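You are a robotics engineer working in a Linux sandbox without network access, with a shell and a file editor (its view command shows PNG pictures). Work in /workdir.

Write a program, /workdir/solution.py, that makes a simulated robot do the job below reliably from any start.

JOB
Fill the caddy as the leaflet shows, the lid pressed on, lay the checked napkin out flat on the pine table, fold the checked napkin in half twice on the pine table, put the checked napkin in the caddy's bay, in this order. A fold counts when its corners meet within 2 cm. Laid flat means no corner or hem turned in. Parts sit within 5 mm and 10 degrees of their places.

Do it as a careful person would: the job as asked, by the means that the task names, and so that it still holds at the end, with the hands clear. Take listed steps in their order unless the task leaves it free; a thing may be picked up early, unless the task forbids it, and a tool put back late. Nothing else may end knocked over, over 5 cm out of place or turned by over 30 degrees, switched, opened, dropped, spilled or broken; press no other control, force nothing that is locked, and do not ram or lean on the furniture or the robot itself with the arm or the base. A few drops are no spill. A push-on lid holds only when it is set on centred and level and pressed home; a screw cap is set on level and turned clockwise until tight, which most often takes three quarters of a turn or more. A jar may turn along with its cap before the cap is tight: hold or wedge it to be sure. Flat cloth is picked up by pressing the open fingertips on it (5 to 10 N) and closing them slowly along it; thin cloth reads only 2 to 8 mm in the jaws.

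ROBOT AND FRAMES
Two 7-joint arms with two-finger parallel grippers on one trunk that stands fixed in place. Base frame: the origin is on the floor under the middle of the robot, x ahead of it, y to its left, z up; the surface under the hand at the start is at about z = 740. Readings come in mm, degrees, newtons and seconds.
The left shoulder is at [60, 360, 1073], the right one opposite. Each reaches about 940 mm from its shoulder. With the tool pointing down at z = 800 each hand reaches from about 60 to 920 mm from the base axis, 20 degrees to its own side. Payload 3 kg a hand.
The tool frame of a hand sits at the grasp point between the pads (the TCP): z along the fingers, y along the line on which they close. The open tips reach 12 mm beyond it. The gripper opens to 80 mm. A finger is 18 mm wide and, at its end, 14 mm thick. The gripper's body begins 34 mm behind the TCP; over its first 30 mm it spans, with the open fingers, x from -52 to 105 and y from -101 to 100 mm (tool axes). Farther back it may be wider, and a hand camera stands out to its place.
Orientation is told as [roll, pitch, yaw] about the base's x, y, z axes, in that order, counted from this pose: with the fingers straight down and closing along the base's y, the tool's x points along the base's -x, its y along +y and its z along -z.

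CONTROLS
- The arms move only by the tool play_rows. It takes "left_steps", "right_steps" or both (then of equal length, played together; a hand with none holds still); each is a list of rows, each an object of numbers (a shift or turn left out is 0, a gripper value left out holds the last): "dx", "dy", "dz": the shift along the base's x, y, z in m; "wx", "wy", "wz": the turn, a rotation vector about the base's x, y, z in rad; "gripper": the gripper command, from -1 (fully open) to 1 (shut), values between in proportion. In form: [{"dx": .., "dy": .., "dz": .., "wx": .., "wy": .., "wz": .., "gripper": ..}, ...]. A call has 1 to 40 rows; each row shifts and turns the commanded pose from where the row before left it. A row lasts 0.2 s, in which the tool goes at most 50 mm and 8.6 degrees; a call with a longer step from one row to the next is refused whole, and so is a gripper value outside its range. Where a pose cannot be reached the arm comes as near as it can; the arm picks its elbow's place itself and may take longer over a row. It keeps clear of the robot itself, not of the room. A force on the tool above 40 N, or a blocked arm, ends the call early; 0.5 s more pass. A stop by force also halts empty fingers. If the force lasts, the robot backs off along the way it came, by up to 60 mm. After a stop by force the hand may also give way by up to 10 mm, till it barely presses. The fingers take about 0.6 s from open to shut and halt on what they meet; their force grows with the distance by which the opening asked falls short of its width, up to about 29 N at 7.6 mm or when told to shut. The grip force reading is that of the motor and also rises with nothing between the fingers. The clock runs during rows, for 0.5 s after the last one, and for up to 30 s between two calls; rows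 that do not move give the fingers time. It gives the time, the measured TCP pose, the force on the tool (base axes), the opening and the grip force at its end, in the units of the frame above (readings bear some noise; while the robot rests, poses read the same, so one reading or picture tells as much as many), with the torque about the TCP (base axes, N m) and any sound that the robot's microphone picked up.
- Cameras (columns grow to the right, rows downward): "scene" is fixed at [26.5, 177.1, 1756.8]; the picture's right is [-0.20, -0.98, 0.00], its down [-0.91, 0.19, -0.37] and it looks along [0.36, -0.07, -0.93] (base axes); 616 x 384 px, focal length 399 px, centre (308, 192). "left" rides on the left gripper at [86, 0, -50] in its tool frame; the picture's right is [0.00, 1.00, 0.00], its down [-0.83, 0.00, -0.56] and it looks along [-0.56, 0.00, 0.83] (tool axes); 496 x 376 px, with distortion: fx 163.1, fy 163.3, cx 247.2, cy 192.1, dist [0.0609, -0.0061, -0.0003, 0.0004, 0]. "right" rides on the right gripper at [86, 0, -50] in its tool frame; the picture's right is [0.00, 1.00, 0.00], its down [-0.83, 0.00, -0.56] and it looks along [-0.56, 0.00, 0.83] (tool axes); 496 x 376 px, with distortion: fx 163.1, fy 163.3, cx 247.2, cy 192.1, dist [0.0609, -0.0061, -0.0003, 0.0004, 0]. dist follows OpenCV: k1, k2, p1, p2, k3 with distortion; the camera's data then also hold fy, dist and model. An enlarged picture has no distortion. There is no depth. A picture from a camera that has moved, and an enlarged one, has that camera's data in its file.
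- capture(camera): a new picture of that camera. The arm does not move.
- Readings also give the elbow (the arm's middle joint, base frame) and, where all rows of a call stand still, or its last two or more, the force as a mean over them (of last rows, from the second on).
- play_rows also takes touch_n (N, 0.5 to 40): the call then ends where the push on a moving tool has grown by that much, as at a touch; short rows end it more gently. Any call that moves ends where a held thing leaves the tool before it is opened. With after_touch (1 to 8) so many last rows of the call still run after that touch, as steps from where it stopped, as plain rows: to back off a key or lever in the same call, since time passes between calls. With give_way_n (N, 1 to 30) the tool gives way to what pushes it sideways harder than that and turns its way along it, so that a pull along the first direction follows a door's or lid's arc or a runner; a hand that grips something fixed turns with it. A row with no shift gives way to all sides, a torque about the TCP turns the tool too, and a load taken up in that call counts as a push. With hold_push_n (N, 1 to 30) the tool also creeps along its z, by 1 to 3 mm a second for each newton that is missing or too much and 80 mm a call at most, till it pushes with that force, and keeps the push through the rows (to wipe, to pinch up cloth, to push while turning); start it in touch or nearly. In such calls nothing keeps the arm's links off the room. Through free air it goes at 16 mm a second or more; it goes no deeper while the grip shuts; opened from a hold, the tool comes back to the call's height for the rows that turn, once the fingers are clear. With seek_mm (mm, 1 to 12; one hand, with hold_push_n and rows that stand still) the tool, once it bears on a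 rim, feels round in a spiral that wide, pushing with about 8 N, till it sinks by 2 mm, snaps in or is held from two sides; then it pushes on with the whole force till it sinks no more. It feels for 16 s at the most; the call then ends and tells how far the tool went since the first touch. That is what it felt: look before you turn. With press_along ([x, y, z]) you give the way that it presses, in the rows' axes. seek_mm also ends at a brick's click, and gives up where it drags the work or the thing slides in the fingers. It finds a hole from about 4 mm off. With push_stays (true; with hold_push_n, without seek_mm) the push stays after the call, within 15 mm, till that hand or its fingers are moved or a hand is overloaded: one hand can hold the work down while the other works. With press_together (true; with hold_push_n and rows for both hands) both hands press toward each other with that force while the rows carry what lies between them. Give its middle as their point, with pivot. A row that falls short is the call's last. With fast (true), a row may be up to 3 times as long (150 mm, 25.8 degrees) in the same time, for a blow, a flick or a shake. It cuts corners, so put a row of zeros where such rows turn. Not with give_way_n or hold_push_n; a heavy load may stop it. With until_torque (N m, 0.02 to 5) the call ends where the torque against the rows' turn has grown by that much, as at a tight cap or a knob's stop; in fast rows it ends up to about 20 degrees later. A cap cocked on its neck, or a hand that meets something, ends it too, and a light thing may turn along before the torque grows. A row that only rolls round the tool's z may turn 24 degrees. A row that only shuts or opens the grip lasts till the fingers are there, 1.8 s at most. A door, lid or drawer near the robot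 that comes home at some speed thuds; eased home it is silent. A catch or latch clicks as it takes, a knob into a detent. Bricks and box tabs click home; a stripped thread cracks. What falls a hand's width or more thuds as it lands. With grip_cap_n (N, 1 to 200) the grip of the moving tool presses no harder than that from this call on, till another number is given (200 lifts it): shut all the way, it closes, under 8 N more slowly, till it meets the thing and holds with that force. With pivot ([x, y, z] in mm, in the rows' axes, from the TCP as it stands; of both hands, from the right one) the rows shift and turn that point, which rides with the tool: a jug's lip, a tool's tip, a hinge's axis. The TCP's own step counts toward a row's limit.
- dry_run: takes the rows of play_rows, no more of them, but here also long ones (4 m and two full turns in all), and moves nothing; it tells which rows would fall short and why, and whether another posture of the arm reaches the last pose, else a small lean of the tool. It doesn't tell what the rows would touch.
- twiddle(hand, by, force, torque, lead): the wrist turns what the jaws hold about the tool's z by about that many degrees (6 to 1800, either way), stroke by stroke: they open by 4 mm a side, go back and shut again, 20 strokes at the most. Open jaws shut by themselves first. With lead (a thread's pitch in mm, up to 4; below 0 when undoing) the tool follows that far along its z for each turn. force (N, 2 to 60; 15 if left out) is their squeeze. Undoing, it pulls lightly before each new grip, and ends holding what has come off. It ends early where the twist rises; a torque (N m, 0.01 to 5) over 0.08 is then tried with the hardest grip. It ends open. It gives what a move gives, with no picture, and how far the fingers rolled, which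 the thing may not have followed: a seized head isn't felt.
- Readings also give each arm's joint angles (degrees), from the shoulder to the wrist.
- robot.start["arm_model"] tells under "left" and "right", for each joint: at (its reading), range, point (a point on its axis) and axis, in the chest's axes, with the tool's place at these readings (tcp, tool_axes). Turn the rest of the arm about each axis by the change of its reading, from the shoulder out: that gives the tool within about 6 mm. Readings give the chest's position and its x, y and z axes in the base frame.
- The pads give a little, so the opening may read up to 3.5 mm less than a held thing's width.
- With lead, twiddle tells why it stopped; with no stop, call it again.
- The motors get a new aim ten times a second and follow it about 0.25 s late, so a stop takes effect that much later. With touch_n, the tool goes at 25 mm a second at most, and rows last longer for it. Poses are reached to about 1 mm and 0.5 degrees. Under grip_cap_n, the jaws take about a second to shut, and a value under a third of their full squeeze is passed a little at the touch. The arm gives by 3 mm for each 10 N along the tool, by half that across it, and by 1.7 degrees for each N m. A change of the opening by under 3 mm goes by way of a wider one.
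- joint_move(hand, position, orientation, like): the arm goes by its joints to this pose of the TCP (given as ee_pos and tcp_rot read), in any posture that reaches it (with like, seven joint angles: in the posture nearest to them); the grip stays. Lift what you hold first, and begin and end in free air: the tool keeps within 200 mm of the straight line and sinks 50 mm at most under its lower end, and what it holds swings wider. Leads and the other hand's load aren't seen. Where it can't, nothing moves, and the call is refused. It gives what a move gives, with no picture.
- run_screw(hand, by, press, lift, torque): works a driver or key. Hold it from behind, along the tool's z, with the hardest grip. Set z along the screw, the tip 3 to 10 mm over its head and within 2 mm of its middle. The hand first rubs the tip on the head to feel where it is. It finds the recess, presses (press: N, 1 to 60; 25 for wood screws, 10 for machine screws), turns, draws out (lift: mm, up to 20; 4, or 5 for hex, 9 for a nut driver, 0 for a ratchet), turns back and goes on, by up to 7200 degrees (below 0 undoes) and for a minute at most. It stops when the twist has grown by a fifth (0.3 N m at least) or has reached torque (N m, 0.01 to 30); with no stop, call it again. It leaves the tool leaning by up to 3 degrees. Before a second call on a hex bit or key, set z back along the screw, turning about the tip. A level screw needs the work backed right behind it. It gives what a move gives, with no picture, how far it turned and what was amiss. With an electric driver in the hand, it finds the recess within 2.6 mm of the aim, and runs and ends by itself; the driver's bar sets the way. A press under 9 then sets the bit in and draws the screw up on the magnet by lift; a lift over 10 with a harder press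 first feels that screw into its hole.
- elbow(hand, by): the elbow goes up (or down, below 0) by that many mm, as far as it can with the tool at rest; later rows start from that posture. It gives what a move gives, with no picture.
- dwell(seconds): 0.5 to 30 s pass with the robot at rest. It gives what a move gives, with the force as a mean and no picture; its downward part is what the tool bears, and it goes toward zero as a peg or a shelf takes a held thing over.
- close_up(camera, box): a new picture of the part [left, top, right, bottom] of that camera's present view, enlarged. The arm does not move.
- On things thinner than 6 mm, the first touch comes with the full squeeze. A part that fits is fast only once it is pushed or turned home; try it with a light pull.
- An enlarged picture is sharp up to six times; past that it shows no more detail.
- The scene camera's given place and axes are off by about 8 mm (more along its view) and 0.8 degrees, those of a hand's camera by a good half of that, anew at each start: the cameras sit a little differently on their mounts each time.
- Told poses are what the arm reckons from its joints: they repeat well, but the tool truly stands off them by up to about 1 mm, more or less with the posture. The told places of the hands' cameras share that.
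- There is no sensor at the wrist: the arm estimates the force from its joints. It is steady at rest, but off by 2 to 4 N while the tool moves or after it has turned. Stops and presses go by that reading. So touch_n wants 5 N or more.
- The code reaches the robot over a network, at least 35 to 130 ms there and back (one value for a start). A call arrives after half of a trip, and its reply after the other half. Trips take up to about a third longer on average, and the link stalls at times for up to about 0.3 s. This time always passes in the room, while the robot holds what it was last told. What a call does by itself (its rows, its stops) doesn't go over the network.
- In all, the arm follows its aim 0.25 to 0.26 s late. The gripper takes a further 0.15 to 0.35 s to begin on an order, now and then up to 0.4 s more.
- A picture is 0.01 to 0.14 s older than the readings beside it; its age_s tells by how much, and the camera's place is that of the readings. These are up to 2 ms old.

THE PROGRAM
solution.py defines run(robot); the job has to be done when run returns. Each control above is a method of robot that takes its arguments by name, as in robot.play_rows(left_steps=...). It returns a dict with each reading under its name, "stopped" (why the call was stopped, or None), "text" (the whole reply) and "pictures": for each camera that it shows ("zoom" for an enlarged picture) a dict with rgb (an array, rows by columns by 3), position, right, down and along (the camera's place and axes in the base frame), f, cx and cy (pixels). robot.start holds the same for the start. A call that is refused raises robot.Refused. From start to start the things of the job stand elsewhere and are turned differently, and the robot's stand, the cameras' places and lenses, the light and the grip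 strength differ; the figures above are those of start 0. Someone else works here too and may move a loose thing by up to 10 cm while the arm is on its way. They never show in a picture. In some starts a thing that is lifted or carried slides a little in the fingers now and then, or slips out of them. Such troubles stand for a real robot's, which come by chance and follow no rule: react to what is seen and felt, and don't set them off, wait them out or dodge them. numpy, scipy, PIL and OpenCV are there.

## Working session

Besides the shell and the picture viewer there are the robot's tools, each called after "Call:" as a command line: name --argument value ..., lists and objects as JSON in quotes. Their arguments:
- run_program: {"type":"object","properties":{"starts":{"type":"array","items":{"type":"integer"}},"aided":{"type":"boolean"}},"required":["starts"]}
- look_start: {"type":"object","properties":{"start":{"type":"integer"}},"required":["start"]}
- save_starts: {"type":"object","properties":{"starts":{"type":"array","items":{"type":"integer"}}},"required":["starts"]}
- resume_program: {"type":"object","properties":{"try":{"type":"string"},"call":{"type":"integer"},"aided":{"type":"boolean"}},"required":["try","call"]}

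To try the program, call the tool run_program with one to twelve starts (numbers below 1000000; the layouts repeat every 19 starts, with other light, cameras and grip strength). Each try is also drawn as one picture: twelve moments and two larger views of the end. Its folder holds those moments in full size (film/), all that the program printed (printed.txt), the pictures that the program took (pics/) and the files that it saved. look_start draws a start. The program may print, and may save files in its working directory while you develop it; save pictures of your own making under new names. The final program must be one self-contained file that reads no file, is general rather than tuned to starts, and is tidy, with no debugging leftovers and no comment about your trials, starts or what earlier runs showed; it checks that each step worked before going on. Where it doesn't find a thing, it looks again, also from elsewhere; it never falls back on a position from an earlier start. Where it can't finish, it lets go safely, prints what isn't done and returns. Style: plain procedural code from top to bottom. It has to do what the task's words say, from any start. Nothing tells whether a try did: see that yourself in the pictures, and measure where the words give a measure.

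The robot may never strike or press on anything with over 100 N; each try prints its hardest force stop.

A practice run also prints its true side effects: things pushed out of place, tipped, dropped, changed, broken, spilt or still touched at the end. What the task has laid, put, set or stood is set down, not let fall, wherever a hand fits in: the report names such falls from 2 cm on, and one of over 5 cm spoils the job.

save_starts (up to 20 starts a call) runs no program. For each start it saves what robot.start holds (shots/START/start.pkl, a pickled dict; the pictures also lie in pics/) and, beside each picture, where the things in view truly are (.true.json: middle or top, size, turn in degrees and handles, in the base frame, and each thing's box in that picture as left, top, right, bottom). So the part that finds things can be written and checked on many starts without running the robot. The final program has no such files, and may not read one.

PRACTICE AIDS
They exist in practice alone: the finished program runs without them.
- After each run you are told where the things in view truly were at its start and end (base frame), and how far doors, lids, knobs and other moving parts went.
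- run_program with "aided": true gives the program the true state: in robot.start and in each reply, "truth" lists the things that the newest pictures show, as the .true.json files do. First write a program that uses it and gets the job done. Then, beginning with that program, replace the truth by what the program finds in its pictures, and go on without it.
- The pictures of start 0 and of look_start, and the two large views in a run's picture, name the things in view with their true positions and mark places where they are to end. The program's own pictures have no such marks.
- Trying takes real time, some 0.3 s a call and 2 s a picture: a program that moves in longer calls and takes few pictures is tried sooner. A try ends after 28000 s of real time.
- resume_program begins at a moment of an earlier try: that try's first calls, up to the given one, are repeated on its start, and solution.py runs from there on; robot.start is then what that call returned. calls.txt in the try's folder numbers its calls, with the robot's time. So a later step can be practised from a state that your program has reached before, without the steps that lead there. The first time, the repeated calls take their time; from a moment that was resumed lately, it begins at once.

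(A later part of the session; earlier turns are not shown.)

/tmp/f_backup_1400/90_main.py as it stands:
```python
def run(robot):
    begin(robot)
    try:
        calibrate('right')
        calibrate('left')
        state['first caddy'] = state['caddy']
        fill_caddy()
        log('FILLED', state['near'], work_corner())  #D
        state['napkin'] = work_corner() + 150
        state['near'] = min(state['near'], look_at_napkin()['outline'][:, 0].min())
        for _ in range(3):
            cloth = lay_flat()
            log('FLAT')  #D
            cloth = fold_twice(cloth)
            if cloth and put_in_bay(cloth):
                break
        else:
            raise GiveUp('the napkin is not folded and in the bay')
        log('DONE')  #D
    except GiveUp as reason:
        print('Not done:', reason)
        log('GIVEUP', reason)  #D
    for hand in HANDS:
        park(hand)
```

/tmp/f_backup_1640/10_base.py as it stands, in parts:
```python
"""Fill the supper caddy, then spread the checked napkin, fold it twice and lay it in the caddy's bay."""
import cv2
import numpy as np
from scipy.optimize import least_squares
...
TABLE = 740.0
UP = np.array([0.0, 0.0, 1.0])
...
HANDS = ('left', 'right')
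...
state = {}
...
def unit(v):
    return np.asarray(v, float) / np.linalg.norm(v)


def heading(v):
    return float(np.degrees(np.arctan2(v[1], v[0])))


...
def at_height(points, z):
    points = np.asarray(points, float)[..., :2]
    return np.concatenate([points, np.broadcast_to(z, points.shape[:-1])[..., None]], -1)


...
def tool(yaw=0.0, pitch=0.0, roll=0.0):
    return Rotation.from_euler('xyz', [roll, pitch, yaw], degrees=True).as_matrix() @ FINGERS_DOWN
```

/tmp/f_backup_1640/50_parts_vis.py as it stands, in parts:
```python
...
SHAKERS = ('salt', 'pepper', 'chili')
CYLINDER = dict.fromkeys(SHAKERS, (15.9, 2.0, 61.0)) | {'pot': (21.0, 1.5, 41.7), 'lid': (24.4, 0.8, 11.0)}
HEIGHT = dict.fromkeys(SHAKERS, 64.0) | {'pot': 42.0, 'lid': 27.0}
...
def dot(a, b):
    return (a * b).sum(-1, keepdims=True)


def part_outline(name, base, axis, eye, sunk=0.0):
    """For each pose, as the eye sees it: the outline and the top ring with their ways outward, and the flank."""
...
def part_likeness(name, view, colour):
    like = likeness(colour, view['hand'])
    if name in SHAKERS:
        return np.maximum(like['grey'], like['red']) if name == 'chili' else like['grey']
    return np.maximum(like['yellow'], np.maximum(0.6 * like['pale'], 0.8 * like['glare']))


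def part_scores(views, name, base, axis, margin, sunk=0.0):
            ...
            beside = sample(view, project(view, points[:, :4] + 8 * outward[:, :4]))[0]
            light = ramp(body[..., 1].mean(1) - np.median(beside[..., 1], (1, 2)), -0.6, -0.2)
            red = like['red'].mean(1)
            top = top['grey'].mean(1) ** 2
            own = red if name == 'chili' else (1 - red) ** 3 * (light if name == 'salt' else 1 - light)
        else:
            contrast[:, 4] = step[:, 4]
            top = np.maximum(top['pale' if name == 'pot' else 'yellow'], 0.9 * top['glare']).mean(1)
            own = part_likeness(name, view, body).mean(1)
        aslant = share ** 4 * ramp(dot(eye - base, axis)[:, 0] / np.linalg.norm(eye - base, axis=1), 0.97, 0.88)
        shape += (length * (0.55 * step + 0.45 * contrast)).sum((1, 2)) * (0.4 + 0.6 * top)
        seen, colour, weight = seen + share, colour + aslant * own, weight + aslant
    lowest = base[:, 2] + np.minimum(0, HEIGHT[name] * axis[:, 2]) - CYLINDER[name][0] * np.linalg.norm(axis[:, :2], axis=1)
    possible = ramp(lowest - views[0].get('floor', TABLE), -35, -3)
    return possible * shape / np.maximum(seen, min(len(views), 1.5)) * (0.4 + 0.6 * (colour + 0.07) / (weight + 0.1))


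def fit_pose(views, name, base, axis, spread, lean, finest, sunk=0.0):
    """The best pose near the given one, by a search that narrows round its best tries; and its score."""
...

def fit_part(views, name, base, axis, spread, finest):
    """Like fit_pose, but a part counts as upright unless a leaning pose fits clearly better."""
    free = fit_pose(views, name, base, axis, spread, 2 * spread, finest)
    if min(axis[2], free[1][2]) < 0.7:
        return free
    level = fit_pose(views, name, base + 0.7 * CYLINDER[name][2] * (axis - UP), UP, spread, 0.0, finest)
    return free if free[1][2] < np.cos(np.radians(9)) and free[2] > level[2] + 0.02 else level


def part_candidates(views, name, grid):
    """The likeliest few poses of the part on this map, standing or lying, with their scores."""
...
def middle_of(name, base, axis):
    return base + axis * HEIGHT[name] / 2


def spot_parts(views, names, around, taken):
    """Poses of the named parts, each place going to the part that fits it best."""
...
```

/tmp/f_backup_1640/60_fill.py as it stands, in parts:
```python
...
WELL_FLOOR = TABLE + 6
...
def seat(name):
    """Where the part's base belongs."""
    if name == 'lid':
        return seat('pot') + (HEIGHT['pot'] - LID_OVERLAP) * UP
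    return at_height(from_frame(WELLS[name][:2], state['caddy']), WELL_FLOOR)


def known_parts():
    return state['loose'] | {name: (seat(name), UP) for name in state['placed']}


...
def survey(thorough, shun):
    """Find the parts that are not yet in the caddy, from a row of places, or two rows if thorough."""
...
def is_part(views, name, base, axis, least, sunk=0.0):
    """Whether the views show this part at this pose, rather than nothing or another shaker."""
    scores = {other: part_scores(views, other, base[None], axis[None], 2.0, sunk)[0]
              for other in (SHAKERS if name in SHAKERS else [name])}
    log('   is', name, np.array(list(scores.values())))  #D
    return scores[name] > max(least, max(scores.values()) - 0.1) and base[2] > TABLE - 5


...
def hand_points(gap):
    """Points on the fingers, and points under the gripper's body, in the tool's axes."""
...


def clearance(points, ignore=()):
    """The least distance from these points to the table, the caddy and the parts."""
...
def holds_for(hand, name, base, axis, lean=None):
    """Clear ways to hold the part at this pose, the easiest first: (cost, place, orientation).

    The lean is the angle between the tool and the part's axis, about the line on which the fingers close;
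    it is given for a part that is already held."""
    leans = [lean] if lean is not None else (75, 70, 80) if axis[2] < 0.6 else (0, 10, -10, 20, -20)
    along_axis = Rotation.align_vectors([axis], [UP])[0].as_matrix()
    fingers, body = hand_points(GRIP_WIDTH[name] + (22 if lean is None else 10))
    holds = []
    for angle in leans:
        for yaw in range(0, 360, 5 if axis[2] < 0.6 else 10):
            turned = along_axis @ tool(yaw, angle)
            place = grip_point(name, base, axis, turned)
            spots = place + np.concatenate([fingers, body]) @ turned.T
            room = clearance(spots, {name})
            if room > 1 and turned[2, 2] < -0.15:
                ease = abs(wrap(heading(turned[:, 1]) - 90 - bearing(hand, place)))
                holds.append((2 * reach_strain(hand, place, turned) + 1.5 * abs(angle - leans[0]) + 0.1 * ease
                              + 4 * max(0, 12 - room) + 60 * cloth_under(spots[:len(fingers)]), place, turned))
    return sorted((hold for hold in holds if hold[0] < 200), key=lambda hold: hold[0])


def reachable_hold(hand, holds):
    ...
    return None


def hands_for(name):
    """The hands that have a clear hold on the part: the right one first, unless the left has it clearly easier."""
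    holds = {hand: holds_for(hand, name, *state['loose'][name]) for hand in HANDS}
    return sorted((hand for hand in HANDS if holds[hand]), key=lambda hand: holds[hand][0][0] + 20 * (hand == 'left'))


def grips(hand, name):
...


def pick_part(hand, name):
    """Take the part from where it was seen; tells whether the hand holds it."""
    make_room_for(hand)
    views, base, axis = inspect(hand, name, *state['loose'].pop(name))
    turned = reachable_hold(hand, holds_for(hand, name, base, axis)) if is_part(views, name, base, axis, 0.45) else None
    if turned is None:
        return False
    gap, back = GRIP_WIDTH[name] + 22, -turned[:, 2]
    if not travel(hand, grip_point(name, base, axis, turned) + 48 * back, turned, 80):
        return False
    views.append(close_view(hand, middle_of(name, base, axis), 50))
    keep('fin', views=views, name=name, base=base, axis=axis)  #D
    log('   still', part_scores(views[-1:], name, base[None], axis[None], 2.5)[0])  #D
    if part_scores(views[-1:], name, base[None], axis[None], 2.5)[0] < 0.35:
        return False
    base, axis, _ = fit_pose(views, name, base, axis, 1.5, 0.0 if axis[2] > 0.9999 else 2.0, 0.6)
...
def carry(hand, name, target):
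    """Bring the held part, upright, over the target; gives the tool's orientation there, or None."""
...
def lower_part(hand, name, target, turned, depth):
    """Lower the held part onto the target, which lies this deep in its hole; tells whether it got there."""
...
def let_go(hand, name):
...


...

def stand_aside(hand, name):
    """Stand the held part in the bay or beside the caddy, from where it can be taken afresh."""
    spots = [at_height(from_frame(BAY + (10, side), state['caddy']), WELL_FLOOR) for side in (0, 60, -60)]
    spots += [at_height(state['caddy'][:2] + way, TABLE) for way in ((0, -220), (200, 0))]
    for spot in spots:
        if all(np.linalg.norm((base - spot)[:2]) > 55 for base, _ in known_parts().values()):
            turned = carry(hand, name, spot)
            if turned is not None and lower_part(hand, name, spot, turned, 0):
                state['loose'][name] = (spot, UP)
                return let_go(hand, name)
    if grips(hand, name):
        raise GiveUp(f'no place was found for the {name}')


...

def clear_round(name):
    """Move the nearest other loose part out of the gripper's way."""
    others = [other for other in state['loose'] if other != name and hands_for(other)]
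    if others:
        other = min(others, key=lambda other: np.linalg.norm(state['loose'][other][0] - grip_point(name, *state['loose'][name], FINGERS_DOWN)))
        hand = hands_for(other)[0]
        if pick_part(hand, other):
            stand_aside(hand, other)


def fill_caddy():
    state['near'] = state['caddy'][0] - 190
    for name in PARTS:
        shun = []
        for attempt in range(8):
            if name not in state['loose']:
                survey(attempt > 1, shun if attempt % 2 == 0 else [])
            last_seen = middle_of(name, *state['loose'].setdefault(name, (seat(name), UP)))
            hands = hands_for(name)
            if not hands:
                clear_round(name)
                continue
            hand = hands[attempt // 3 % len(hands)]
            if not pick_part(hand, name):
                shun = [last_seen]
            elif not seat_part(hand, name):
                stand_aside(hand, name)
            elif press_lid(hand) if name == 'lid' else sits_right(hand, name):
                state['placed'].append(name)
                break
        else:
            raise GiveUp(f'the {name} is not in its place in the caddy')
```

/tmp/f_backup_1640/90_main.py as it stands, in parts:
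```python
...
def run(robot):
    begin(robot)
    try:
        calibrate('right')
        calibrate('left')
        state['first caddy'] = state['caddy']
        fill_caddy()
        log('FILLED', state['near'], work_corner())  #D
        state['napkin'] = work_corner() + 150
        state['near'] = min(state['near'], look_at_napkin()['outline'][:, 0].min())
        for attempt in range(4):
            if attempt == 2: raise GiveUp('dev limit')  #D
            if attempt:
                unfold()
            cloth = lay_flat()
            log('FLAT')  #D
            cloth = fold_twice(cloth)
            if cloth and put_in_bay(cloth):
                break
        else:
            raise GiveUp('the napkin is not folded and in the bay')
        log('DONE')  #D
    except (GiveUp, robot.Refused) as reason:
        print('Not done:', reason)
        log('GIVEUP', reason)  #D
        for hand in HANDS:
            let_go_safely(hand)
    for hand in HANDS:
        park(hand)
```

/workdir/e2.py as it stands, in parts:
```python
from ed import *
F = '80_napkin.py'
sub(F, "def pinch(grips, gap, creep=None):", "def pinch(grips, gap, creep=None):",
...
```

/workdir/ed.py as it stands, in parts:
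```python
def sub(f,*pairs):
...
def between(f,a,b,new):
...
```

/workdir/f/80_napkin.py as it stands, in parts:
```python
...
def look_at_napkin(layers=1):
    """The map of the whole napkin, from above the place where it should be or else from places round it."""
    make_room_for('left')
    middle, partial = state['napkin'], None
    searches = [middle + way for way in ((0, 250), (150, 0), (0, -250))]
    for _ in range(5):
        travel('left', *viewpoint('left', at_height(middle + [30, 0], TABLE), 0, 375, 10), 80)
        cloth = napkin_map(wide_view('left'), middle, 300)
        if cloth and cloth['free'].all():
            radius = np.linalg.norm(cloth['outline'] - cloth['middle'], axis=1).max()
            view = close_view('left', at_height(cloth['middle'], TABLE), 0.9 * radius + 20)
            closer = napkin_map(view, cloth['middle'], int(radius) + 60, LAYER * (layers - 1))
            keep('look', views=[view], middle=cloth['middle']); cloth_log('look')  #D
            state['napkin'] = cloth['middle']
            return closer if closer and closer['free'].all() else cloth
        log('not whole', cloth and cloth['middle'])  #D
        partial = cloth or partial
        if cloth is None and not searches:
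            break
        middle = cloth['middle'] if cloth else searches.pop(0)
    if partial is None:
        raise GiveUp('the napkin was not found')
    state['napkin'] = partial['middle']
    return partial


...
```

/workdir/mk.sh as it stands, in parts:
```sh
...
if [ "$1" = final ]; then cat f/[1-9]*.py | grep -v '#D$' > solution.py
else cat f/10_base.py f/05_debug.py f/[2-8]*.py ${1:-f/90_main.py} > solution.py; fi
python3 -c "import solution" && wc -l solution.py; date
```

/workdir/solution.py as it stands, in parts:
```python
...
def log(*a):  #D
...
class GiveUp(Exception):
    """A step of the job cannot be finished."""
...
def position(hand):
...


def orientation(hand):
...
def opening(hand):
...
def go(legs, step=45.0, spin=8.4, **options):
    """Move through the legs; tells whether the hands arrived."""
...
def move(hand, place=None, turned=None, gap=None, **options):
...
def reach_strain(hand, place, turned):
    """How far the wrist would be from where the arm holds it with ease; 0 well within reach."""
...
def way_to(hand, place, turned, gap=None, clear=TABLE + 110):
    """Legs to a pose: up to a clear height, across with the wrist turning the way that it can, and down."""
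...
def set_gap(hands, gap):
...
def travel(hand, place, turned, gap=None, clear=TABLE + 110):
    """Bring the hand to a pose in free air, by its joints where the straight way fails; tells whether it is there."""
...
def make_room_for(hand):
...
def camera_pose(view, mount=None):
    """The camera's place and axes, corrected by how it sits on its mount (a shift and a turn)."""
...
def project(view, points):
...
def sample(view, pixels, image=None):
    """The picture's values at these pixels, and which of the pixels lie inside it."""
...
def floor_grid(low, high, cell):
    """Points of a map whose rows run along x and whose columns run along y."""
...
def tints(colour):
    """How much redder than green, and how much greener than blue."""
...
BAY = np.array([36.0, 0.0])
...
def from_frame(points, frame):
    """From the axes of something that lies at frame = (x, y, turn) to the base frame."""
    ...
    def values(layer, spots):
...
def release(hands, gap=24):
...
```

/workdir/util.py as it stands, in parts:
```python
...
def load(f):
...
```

View /workdir/v/a.png

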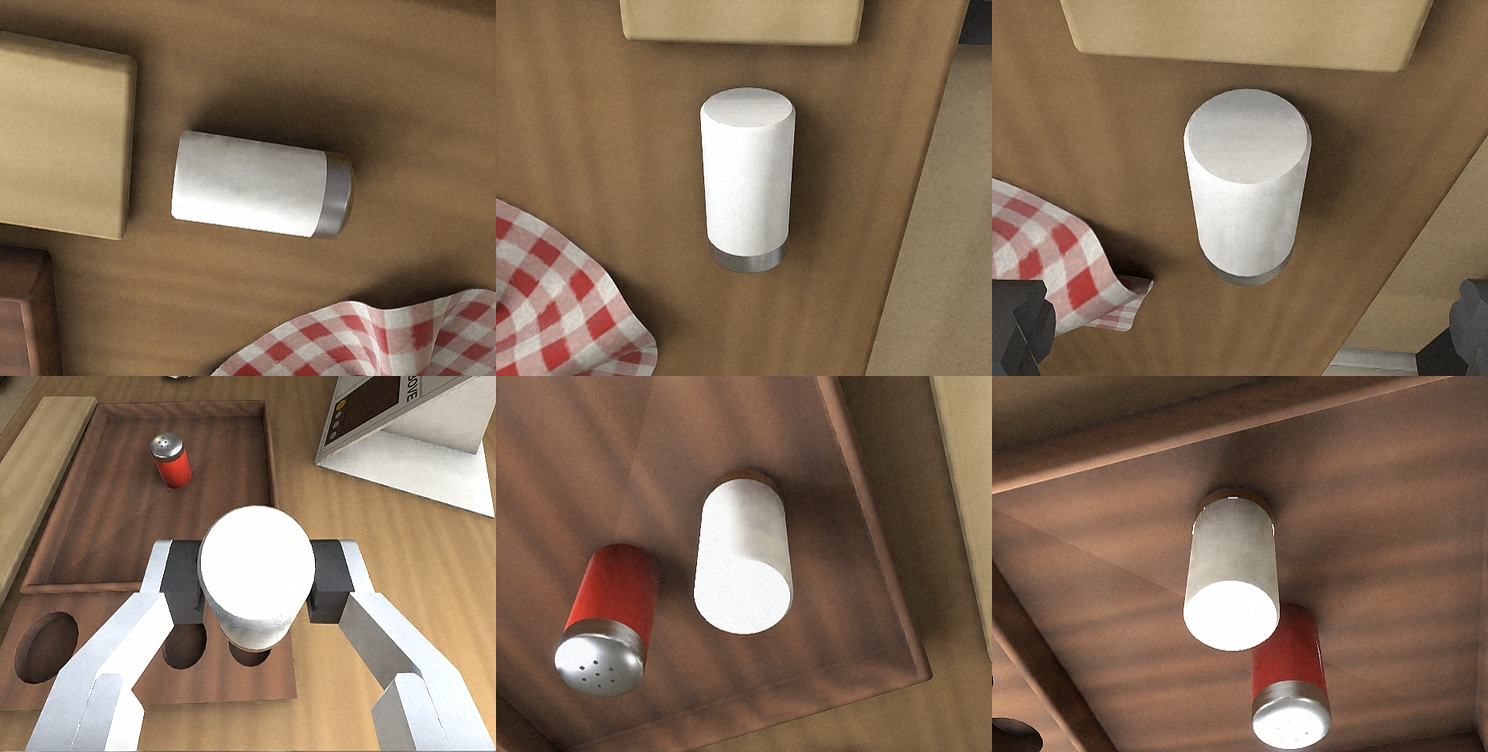

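```bash
cd /workdir && grep -v " #[0-9]* \| is \|  dry\|confirm" runs/048_start92/log.txt | cut -c1-150 | sed 's/ \+/ /g' | tail -42; python3 - <<'EOF'
import pickle,glob
from PIL import Image
ims=[]
for f in sorted(glob.glob('runs/048_start92/k*insp.pkl'))[-2:]+sorted(glob.glob('runs/048_start92/k*fin.pkl'))[-1:]:
    d=pickle.load(open(f,'rb')); print(f, d['name'], d['base'], d['axis'], d['state']['truth']['butter pot'])
    for v in (d['views'][-1:] if 'fin' in f else d['views']): ims.append(Image.fromarray(v['rgb']).resize((496,376)))
o=Image.new('RGB',(496*3,376*2))
for i,m in enumerate(ims[:6]): o.paste(m,(496*(i%3),376*(i//3)))
o.save('v/a.png')
EOF
```

```text
 74.5 grip salt 0.75 0.78 [0.11,0.38,-1.35] [0.05,0.0,0.0]
 79.3 lowered salt [0.94,-0.16,0.32]
 88.5 inspect pepper [382.85,26.05,739.97] [0.0,0.0,1.0] 0.86
 88.5 hold right 0.01 [0.0,0.0,-1.0]
 92.0 still 0.87
 92.0 final pepper [382.88,26.09,740.08] [0.0,0.0,1.0] 0.86
 97.9 hold right 0.36 [-0.0,-0.0,-1.0]
 103.1 grip pepper 0.74 0.73 [-0.61,0.04,-0.83] [0.05,0.0,0.0]
 107.8 lowered pepper [0.3,-0.11,0.48]
 116.5 inspect chili [306.81,-210.97,739.91] [0.0,0.0,1.0] 0.93
 116.5 hold right 15.11 [-0.15,-0.09,-0.98]
 120.0 elbow right [-39.0,-23.0,82.0,165.0,43.0,37.0,-29.0] [24.1, -223.9, 1368.1]
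 121.5 still 0.92
 121.5 final chili [306.81,-211.08,739.97] [0.0,0.0,1.0] 0.93
 127.3 hold right 5.68 [-0.17,-0.03,-0.99]
 131.5 grip chili 0.8 0.81 [0.42,0.05,-0.22] [0.02,0.0,0.0]
 136.3 lowered chili [-0.1,-0.81,0.07]
 144.2 inspect pot [387.0,-258.91,751.58] [0.0,0.0,1.0] 0.91
 144.2 hold right 0.28 [0.0,0.0,-1.0]
 147.6 still 0.94
 147.6 final pot [386.99,-258.88,752.43] [0.0,0.0,1.0] 0.91
 153.4 hold right 38.66 [-0.0,-0.0,-1.0]
 161.5 cand lid [373.08,-354.69,752.1] [0.0,0.0,1.0] 0.9
 161.5 cand pot [398.33,-286.16,773.67] [0.47,-0.88,-0.09] 0.71
 161.5 cand pot [402.45,-297.14,754.96] [0.29,-0.28,0.92] 0.7
 161.5 cand lid [410.13,-301.17,762.42] [-0.42,-0.06,0.91] 0.64
 161.5 cand pot [351.59,-355.64,757.91] [0.99,0.11,0.1] 0.54
 161.5 cand pot [364.2,-354.42,745.87] [0.43,-0.03,0.9] 0.39
 161.5 survey lid [373.08,-354.69,752.1] [0.0,0.0,1.0]
 161.5 survey pot [398.33,-286.16,773.67] [0.47,-0.88,-0.09]
 171.1 inspect lid [373.33,-354.26,751.02] [0.0,0.0,1.0] 0.83
 171.1 hold right 11.5 [0.0,0.0,-1.0]
 174.6 still 0.58
 174.6 final lid [373.36,-354.18,750.48] [0.0,0.0,1.0] 0.75
 180.9 hold right 0.39 [-0.0,-0.0,-1.0]
 189.7 lowered lid [0.16,0.45,-1.62]
 198.6 inspect pot [392.9,-310.92,758.58] [0.79,0.35,0.5] 0.67
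 198.6 hold right 28.58 [0.24,-0.14,-0.96]
 206.8 still 0.46
 206.8 final pot [393.35,-310.95,757.79] [0.78,0.37,0.5] 0.56
 212.5 GIVEUP no place was found for the pot
 222.9 elbow right [-148.0,48.0,126.0,147.0,-40.0,71.0,15.0] [-73.8, -525.0, 1320.9]
runs/048_start92/k19_insp.pkl lid [ 373.32824672 -354.25525159  751.02000098] [0. 0. 1.] {'name': 'butter pot', 'centre': [408.0, -304.0, 772.0], 'size': [42.0, 42.0, 42.0], 'yaw': 29.0, 'tilt': 99, 'foot_top_z': [746.0, 798.0]}
runs/048_start92/k21_insp.pkl pot [ 392.90262379 -310.91541268  758.58424154] [0.78960079 0.35286878 0.50201018] {'name': 'butter pot', 'centre': [408.0, -304.0, 772.0], 'size': [42.0, 42.0, 42.0], 'yaw': 29.0, 'tilt': 99, 'foot_top_z': [746.0, 798.0]}
runs/048_start92/k22_fin.pkl pot [ 392.90262379 -310.91541268  758.58424154] [0.78960079 0.35286878 0.50201018] {'name': 'butter pot', 'centre': [408.0, -304.0, 772.0], 'size': [42.0, 42.0, 42.0], 'yaw': 29.0, 'tilt': 99, 'foot_top_z': [746.0, 798.0]}
```

View /workdir/v/a.png

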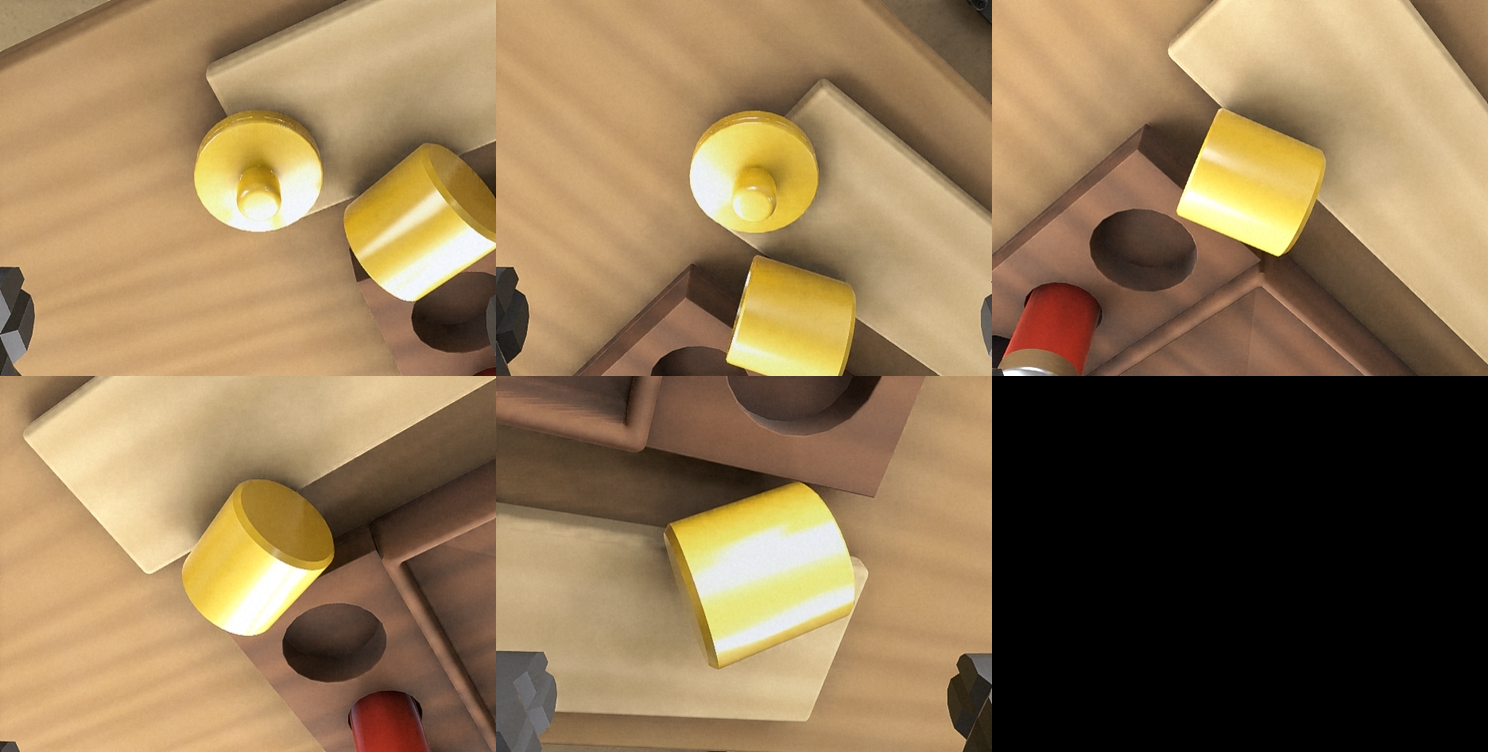

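```bash
cd /workdir && cat > e3.py <<'EOF'
from ed import *
F = '50_parts_vis.py'
sub(F, '''            own = part_likeness(name, view, body).mean(1)
''', '''            top = np.where(dot(eye - base - HEIGHT[name] * axis, axis)[:, 0] > 20, top, 0.8)
            own = part_likeness(name, view, body).mean(1)
''', '''def fit_part(views, name, base, axis, spread, finest):
    """Like fit_pose, but a part counts as upright unless a leaning pose fits clearly better."""
    free = fit_pose(views, name, base, axis, spread, 2 * spread, finest)
''', '''def top_signs(views, name, base, axis):
    """How much the end that the axis points to looks like the top.

    A shaker's cap differs from its flank; the butter in the pot is paler than the pot's outside."""
    signs, top = [], base + HEIGHT[name] * axis
    for view in views:
        eye = camera_pose(view)[0]
        points, _, flank = (spots[0] for spots in part_outline(name, base[None], axis[None], eye))
        ring = flank - dot(flank - base, axis) * axis
        end = ring + 54 * axis if name in SHAKERS else (top + points[4]) / 2
        (middle, end), inside = sample(view, project(view, np.array([ring + HEIGHT[name] / 2 * axis, end])))
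        if inside.all() and name in SHAKERS:
            signs.append(np.abs(end - middle).mean())
        elif inside.all() and unit(eye - top) @ axis > 0.2:
            signs.append(0.75 - np.median(tints(end)[1]) / max(0.1, np.percentile(tints(middle)[1], 80)))
    return np.mean(signs) if signs else 0.0


def fit_part(views, name, base, axis, spread, finest):
    """Like fit_pose, but a lying part is told top from bottom, and any other is upright unless it clearly leans."""
    free = fit_pose(views, name, base, axis, spread, 2 * spread, finest)
    reverse = free[0] + CYLINDER[name][2] * free[1], -free[1]
    if abs(free[1][2]) < 0.4 and name != 'lid' and top_signs(views, name, *reverse) > top_signs(views, name, *free[:2]):
        return fit_pose(views, name, *reverse, 2.5, 3.0, finest)
''')
F = '60_fill.py'
sub(F, "    leans = [lean] if lean is not None else (75, 70, 80) if axis[2] < 0.6 else (0, 10, -10, 20, -20)\n",
"    leans = [lean] if lean is not None else (0, 10, -10, 20, -20) if axis[2] >= 0.6 else (75, 70, 80) if name in SHAKERS else (65, 68)\n",
'''    """The hands that have a clear hold on the part: the right one first, unless the left has it clearly easier."""
    holds = {hand: holds_for(hand, name, *state['loose'][name]) for hand in HANDS}
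    return sorted((hand for hand in HANDS if holds[hand]), key=lambda hand: holds[hand][0][0] + 20 * (hand == 'left'))
''', '''    """The hands that have a clear hold on the part, and if possible also at its seat; the right one is preferred."""
    holds = {hand: holds_for(hand, name, *state['loose'][name]) for hand in HANDS}
    hands = sorted((hand for hand in HANDS if holds[hand]), key=lambda hand: holds[hand][0][0] + 20 * (hand == 'left'))
    return [hand for hand in hands if reachable_hold(hand, holds_for(hand, name, seat(name), UP))is not None] or hands
'''.replace("if reachable_hold(hand, holds_for(hand, name, seat(name), UP))is not None", "if holds_for(hand, name, seat(name), UP)"),
'''def stand_aside(hand, name):
    """Stand the held part in the bay or beside the caddy, from where it can be taken afresh."""
    spots = [at_height(from_frame(BAY + (10, side), state['caddy']), WELL_FLOOR) for side in (0, 60, -60)]
    spots += [at_height(state['caddy'][:2] + way, TABLE) for way in ((0, -220), (200, 0))]
    for spot in spots:
        if all(np.linalg.norm((base - spot)[:2]) > 55 for base, _ in known_parts().values()):
            turned = carry(hand, name, spot)
            if turned is not None and lower_part(hand, name, spot, turned, 0):
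                state['loose'][name] = (spot, UP)
                return let_go(hand, name)
    if grips(hand, name):
        raise GiveUp(f'no place was found for the {name}')
''', '''def free_spots():
    """Places in the bay and beside the caddy where no part stands."""
    spots = [at_height(from_frame(BAY + (10, side), state['caddy']), WELL_FLOOR) for side in (0, 60, -60)]
    spots += [at_height(state['caddy'][:2] + way, TABLE) for way in ((0, -220), (200, 0))]
    return [spot for spot in spots if all(np.linalg.norm((base - spot)[:2]) > 55 for base, _ in known_parts().values())]


def lay_aside(hand, turned):
    """Lay what the hand holds down at a free place."""
    spot = free_spots()[0]
    move(hand, at_height(position(hand), max(TABLE + 140, position(hand)[2])), step=20)
    go(way_to(hand, spot + 75 * UP, turned, clear=TABLE + 140), step=30)
    move(hand, spot + 14 * UP, touch_n=7)
    release([hand], opening(hand) + 14)


def stand_aside(hand, name):
    """Stand the held part where it can be taken afresh, or else lay it there."""
    taken_with = orientation(hand)
    for spot in free_spots():
        turned = carry(hand, name, spot)
        if turned is not None and lower_part(hand, name, spot, turned, 0):
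            state['loose'][name] = (spot, UP)
            return let_go(hand, name)
    if grips(hand, name):
        lay_aside(hand, taken_with)
''')
between(F, "def clear_round(name):", "def fill_caddy():", '''def clear_round(name):
    """Move the nearest other loose part out of the gripper's way; tells whether one stood close."""
    middle = middle_of(name, *state['loose'][name])
    gaps = {other: np.linalg.norm(middle_of(other, *pose) - middle) for other, pose in state['loose'].items() if other != name}
    other = min((other for other in gaps if gaps[other] < 140 and hands_for(other)), key=gaps.get, default=None)
    hand = other and hands_for(other)[0]
    if other and pick_part(hand, other):
        stand_aside(hand, other)
    return other is not None


def shift_by_ends(name):
    """Take a part that lies against a wall by its two ends, and lay it where there is room round it."""
    base, axis = state['loose'].pop(name)
    gap = HEIGHT[name] + 15
    for rise, hand, quarter in itertools.product((8, 18), HANDS[::-1], (-90, 90)):
        place, turned = middle_of(name, base, axis) + rise * UP, tool(heading(axis) + quarter)
        if clearance(place + np.concatenate(hand_points(gap)) @ turned.T) > 0.5 and reach_strain(hand, place, turned) < 15:
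            make_room_for(hand)
            if travel(hand, place + 50 * UP, turned, gap):
                move(hand, place, touch_n=8)
                set_gap([hand], 0)
                ways = [tool(yaw + quarter) for yaw in (180, 135, 225, 90, 270)]
                lay_aside(hand, min(ways, key=lambda way: reach_strain(hand, free_spots()[0], way)))
            return


''')
sub(F, "        for attempt in range(8):\n            if name not in state['loose']:", "        for attempt in range(10):\n            if name not in state['loose']:",
"                clear_round(name)\n                continue\n", "                if not clear_round(name):\n                    shift_by_ends(name)\n                continue\n")
sub('10_base.py', "import cv2\n", "import itertools\n\nimport cv2\n")
EOF
python3 e3.py && ./mk.sh && cat > t9.py <<'EOF'
import pickle,glob,sys,time,numpy as np,cv2
import solution as s
s.log=lambda *a:None
def load(f):
    d=pickle.load(open(f,'rb')); s.state.update(d['state'])
    for v in d['views']: v['colour']=np.log(cv2.GaussianBlur(v['rgb'].astype(np.float32),(0,0),0.7)+8)
    return d
for f in ('runs/048_start86/k06_insp.pkl','runs/048_start92/k21_insp.pkl')+tuple(glob.glob('runs/014_start29/k*insp.pkl')):
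    d=load(f); name=d['name']; views=d['views']; middle=s.middle_of(name,d['base'],d['axis'])
    print(f,name)
    for b,a,sc in s.part_candidates(views,name,s.floor_grid(middle[:2]-48,middle[:2]+49,4.0)):
        print('  ',b.round(1),a.round(2),round(sc,2), 'signs',round(s.top_signs(views,name,b,a),2),round(s.top_signs(views,name,b+s.CYLINDER[name][2]*a,-a),2))
for f in glob.glob('runs/048_start86/k03_survey.pkl')+glob.glob('runs/048_start92/k*_survey.pkl')+glob.glob('runs/014_start29/k*survey.pkl')[:1]:
    d=load(f); print(f)
    names=[n for n in s.PARTS if n not in s.state['placed']]
    for n,(b,a) in s.spot_parts(d['views'],names,s.state['caddy'][:2],[s.seat(n) for n in s.state['placed']]).items():
        print('  ',n,b.round(1),a.round(2), 'signs',round(s.top_signs(d['views'],n,b,a),2),round(s.top_signs(d['views'],n,b+s.CYLINDER[n][2]*a,-a),2))
EOF
python3 t9.py
```

```text
1800 solution.py
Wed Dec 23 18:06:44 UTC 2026
runs/048_start86/k06_insp.pkl salt
   [366.4  -8.8 759.4] [-0.01  1.   -0.02] 0.75 signs 0.59 0.04
   [367.    7.9 742.2] [0. 0. 1.] 0.32 signs 0.19 0.64
   [366.   -8.1 758.1] [-0.    1.   -0.01] 0.75 signs 0.58 0.03
runs/048_start92/k21_insp.pkl pot
   [ 405.8 -294.   758.4] [ 0.12 -0.37  0.92] 0.52 signs 0.4 0.0
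   [ 399.2 -285.5  775.2] [ 0.45 -0.89 -0.12] 0.76 signs 0.0 -0.28
   [ 392.4 -304.3  758.3] [0.81 0.27 0.53] 0.67 signs 0.0 0.0
   [ 398.7 -285.7  776. ] [ 0.46 -0.88 -0.13] 0.75 signs 0.0 -0.3
runs/014_start29/k04_insp.pkl chili
   [424.   23.4 739.1] [0. 0. 1.] 0.71 signs 0.51 0.14
runs/014_start29/k14_insp.pkl lid
   [ 544.1 -153.4  748.5] [0. 0. 1.] 0.89 signs 0.36 0.0
runs/014_start29/k10_insp.pkl chili
   [433.9  20.  752.4] [ 0.76 -0.6   0.25] 0.71 signs 0.29 0.27
runs/014_start29/k16_insp.pkl lid
   [ 543.4 -153.8  749.2] [0. 0. 1.] 0.89 signs 0.35 0.0
runs/014_start29/k18_insp.pkl lid
   [ 543.7 -154.   747.2] [0. 0. 1.] 0.89 signs 0.37 0.0
runs/014_start29/k12_insp.pkl lid
   [ 341.2 -205.1  750.7] [0. 0. 1.] 0.88 signs 0.2 0.0
runs/014_start29/k20_insp.pkl lid
   [ 544.5 -153.8  747. ] [0. 0. 1.] 0.89 signs 0.38 0.0
runs/014_start29/k06_insp.pkl salt
   [367.5  -7.6 759.8] [-0.02  1.   -0.03] 0.77 signs 0.61 0.03
   [368.2   9.1 742.5] [0. 0. 1.] 0.33 signs 0.22 0.52
   [367.4  -7.6 759.9] [-0.02  1.   -0.03] 0.77 signs 0.61 0.04
runs/048_start86/k03_survey.pkl
   lid [ 339.5 -207.4  752.4] [0. 0. 1.] signs -0.41 0.0
   pot [ 368.1 -399.2  739.9] [0. 0. 1.] signs 0.28 0.0
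   salt [366.5  -8.7 758.8] [-0.04  1.   -0.04] signs 0.44 0.06
   chili [421.7  22.7 738.4] [0. 0. 1.] signs 0.19 0.2
   pepper [ 310.5 -310.9  741.3] [0. 0. 1.] signs 0.57 0.22
runs/048_start92/k18_survey.pkl
   lid [ 373.1 -354.7  752.1] [0. 0. 1.] signs -0.25 0.0
   pot [ 402.5 -297.1  755. ] [ 0.29 -0.28  0.92] signs 0.37 0.0
runs/048_start92/k03_survey.pkl
   pepper [382.7  26.3 740.6] [0. 0. 1.] signs 0.34 0.08
   lid [ 373.  -354.7  752.2] [0. 0. 1.] signs -0.3 0.0
   chili [ 306.6 -211.9  740.2] [0. 0. 1.] signs 0.36 0.28
   pot [ 387.2 -259.8  753.6] [0. 0. 1.] signs 0.39 0.0
   salt [320.4  28.  741.2] [0. 0. 1.] signs 0.71 0.25
runs/014_start29/k09_survey.pkl
   lid [ 341.9 -205.6  751.9] [0. 0. 1.] signs -0.39 0.0
   pot [ 370.8 -397.2  742. ] [0. 0. 1.] signs 0.48 0.0
   salt [377.1 -42.8 778.9] [-0.06  0.92 -0.39] signs 0.27 0.04
   pepper [ 312.1 -308.6  739.6] [0. 0. 1.] signs 0.59 0.22
   chili [433.9  19.9 753.5] [ 0.79 -0.58  0.2 ] signs 0.21 0.12
```

```bash
cd /workdir && python3 - <<'EOF'
from ed import *
sub('60_fill.py', '''    turned = reachable_hold(hand, holds_for(hand, name, base, axis)) if is_part(views, name, base, axis, 0.45) else None
    if turned is None:
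        return False
''', '''    if not is_part(views, name, base, axis, 0.45):
        return False
    turned = reachable_hold(hand, holds_for(hand, name, base, axis))
    if turned is None:
        state['loose'][name] = (base, axis)
        return False
''')
EOF
./mk.sh; cat > t10.py <<'EOF'
import pickle,glob,sys,time,numpy as np,cv2
import solution as s
from multiprocessing import Pool
s.log=lambda *a:None
N={'salt':'salt shaker','pepper':'pepper shaker','chili':'chili shaker','pot':'butter pot','lid':'butter pot lid'}
def load(f):
    d=pickle.load(open(f,'rb')); s.state.update(d['state'])
    for v in d['views']: v['colour']=np.log(cv2.GaussianBlur(v['rgb'].astype(np.float32),(0,0),0.7)+8)
    return d
def one(f):
    d=load(f); out=[]; T=s.state.get('truth',{})
    def cmp(n,b,a):
        if N[n] not in T: return
        t=T[N[n]]; e=np.linalg.norm(s.middle_of(n,b,a)-t['centre']); tl=np.degrees(np.arccos(min(1,a[2])))
        if e>(6 if 'survey' in f else 4) or abs(tl-t['tilt'])>14: out.append('%s e%.0f tilt %d/%d'%(n,e,tl,t['tilt']))
    if 'survey' in f:
        names=[n for n in s.PARTS if n not in s.state['placed']]
        r=s.spot_parts(d['views'],names,s.state['caddy'][:2],[s.seat(n) for n in s.state['placed']])
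        for n in names:
            cmp(n,*r[n]) if n in r else out.append(n+' missing')
    elif d['name'] in('pot','lid'):
        n=d['name']; m=s.middle_of(n,d['base'],d['axis'])
        fits=s.part_candidates(d['views'],n,s.floor_grid(m[:2]-48,m[:2]+49,4.0))
        if fits: cmp(n,*max(fits,key=lambda fit: fit[2]-0.003*np.linalg.norm(s.middle_of(n,*fit[:2])-m))[:2])
    return f,out
fs=sorted(glob.glob('runs/0[14]*/k*_survey.pkl'))[-45:]+sorted(glob.glob('runs/048*/k*_insp.pkl'))
with Pool(4) as p:
    for f,o in p.imap(one,fs):
        if o: print(f,o)
print(len(fs))
EOF
nproc; time python3 t10.py 2>&1 | tail -30
```

```text
1803 solution.py
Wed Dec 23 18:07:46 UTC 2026
2
runs/019_start39/k13_survey.pkl ['pepper missing']
runs/019_start39/k17_survey.pkl ['pepper missing']
runs/019_start39/k20_survey.pkl ['pepper missing']
runs/019_start39/k23_survey.pkl ['pepper missing']
runs/019_start39/k26_survey.pkl ['pepper missing']
runs/019_start39/k29_survey.pkl ['pepper missing']
runs/019_start39/k33_survey.pkl ['pepper missing']
runs/019_start42/k06_survey.pkl ['chili e12 tilt 0/0']
runs/019_start44/k03_survey.pkl ['salt e7 tilt 10/0']
runs/048_start86/k17_survey.pkl ['salt e6 tilt 0/180']
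runs/048_start92/k18_survey.pkl ['pot e2 tilt 23/99']
runs/048_start83/k16_insp.pkl ['pot e4 tilt 0/0']
117
real	3m20.839s
user	6m27.924s
sys	0m4.231s
```

```bash
cd /workdir && python3 - <<'EOF'
from ed import *
sub('90_main.py', "            if attempt == 2: raise GiveUp('dev limit')  #D\n", "")
sub('80_napkin.py', "    make_room_for('left')\n    middle, partial = state['napkin'], None\n", "    if state['reading']['t'] > 900 and layers == 1: raise GiveUp('dev limit')  #D\n    make_room_for('left')\n    middle, partial = state['napkin'], None\n")
EOF
./mk.sh; python3 -m pyflakes solution.py 2>&1 | head; cp -r f /tmp/f_backup_1815
```

```text
1803 solution.py
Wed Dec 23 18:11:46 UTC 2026
python3.13: No module named pyflakes
```

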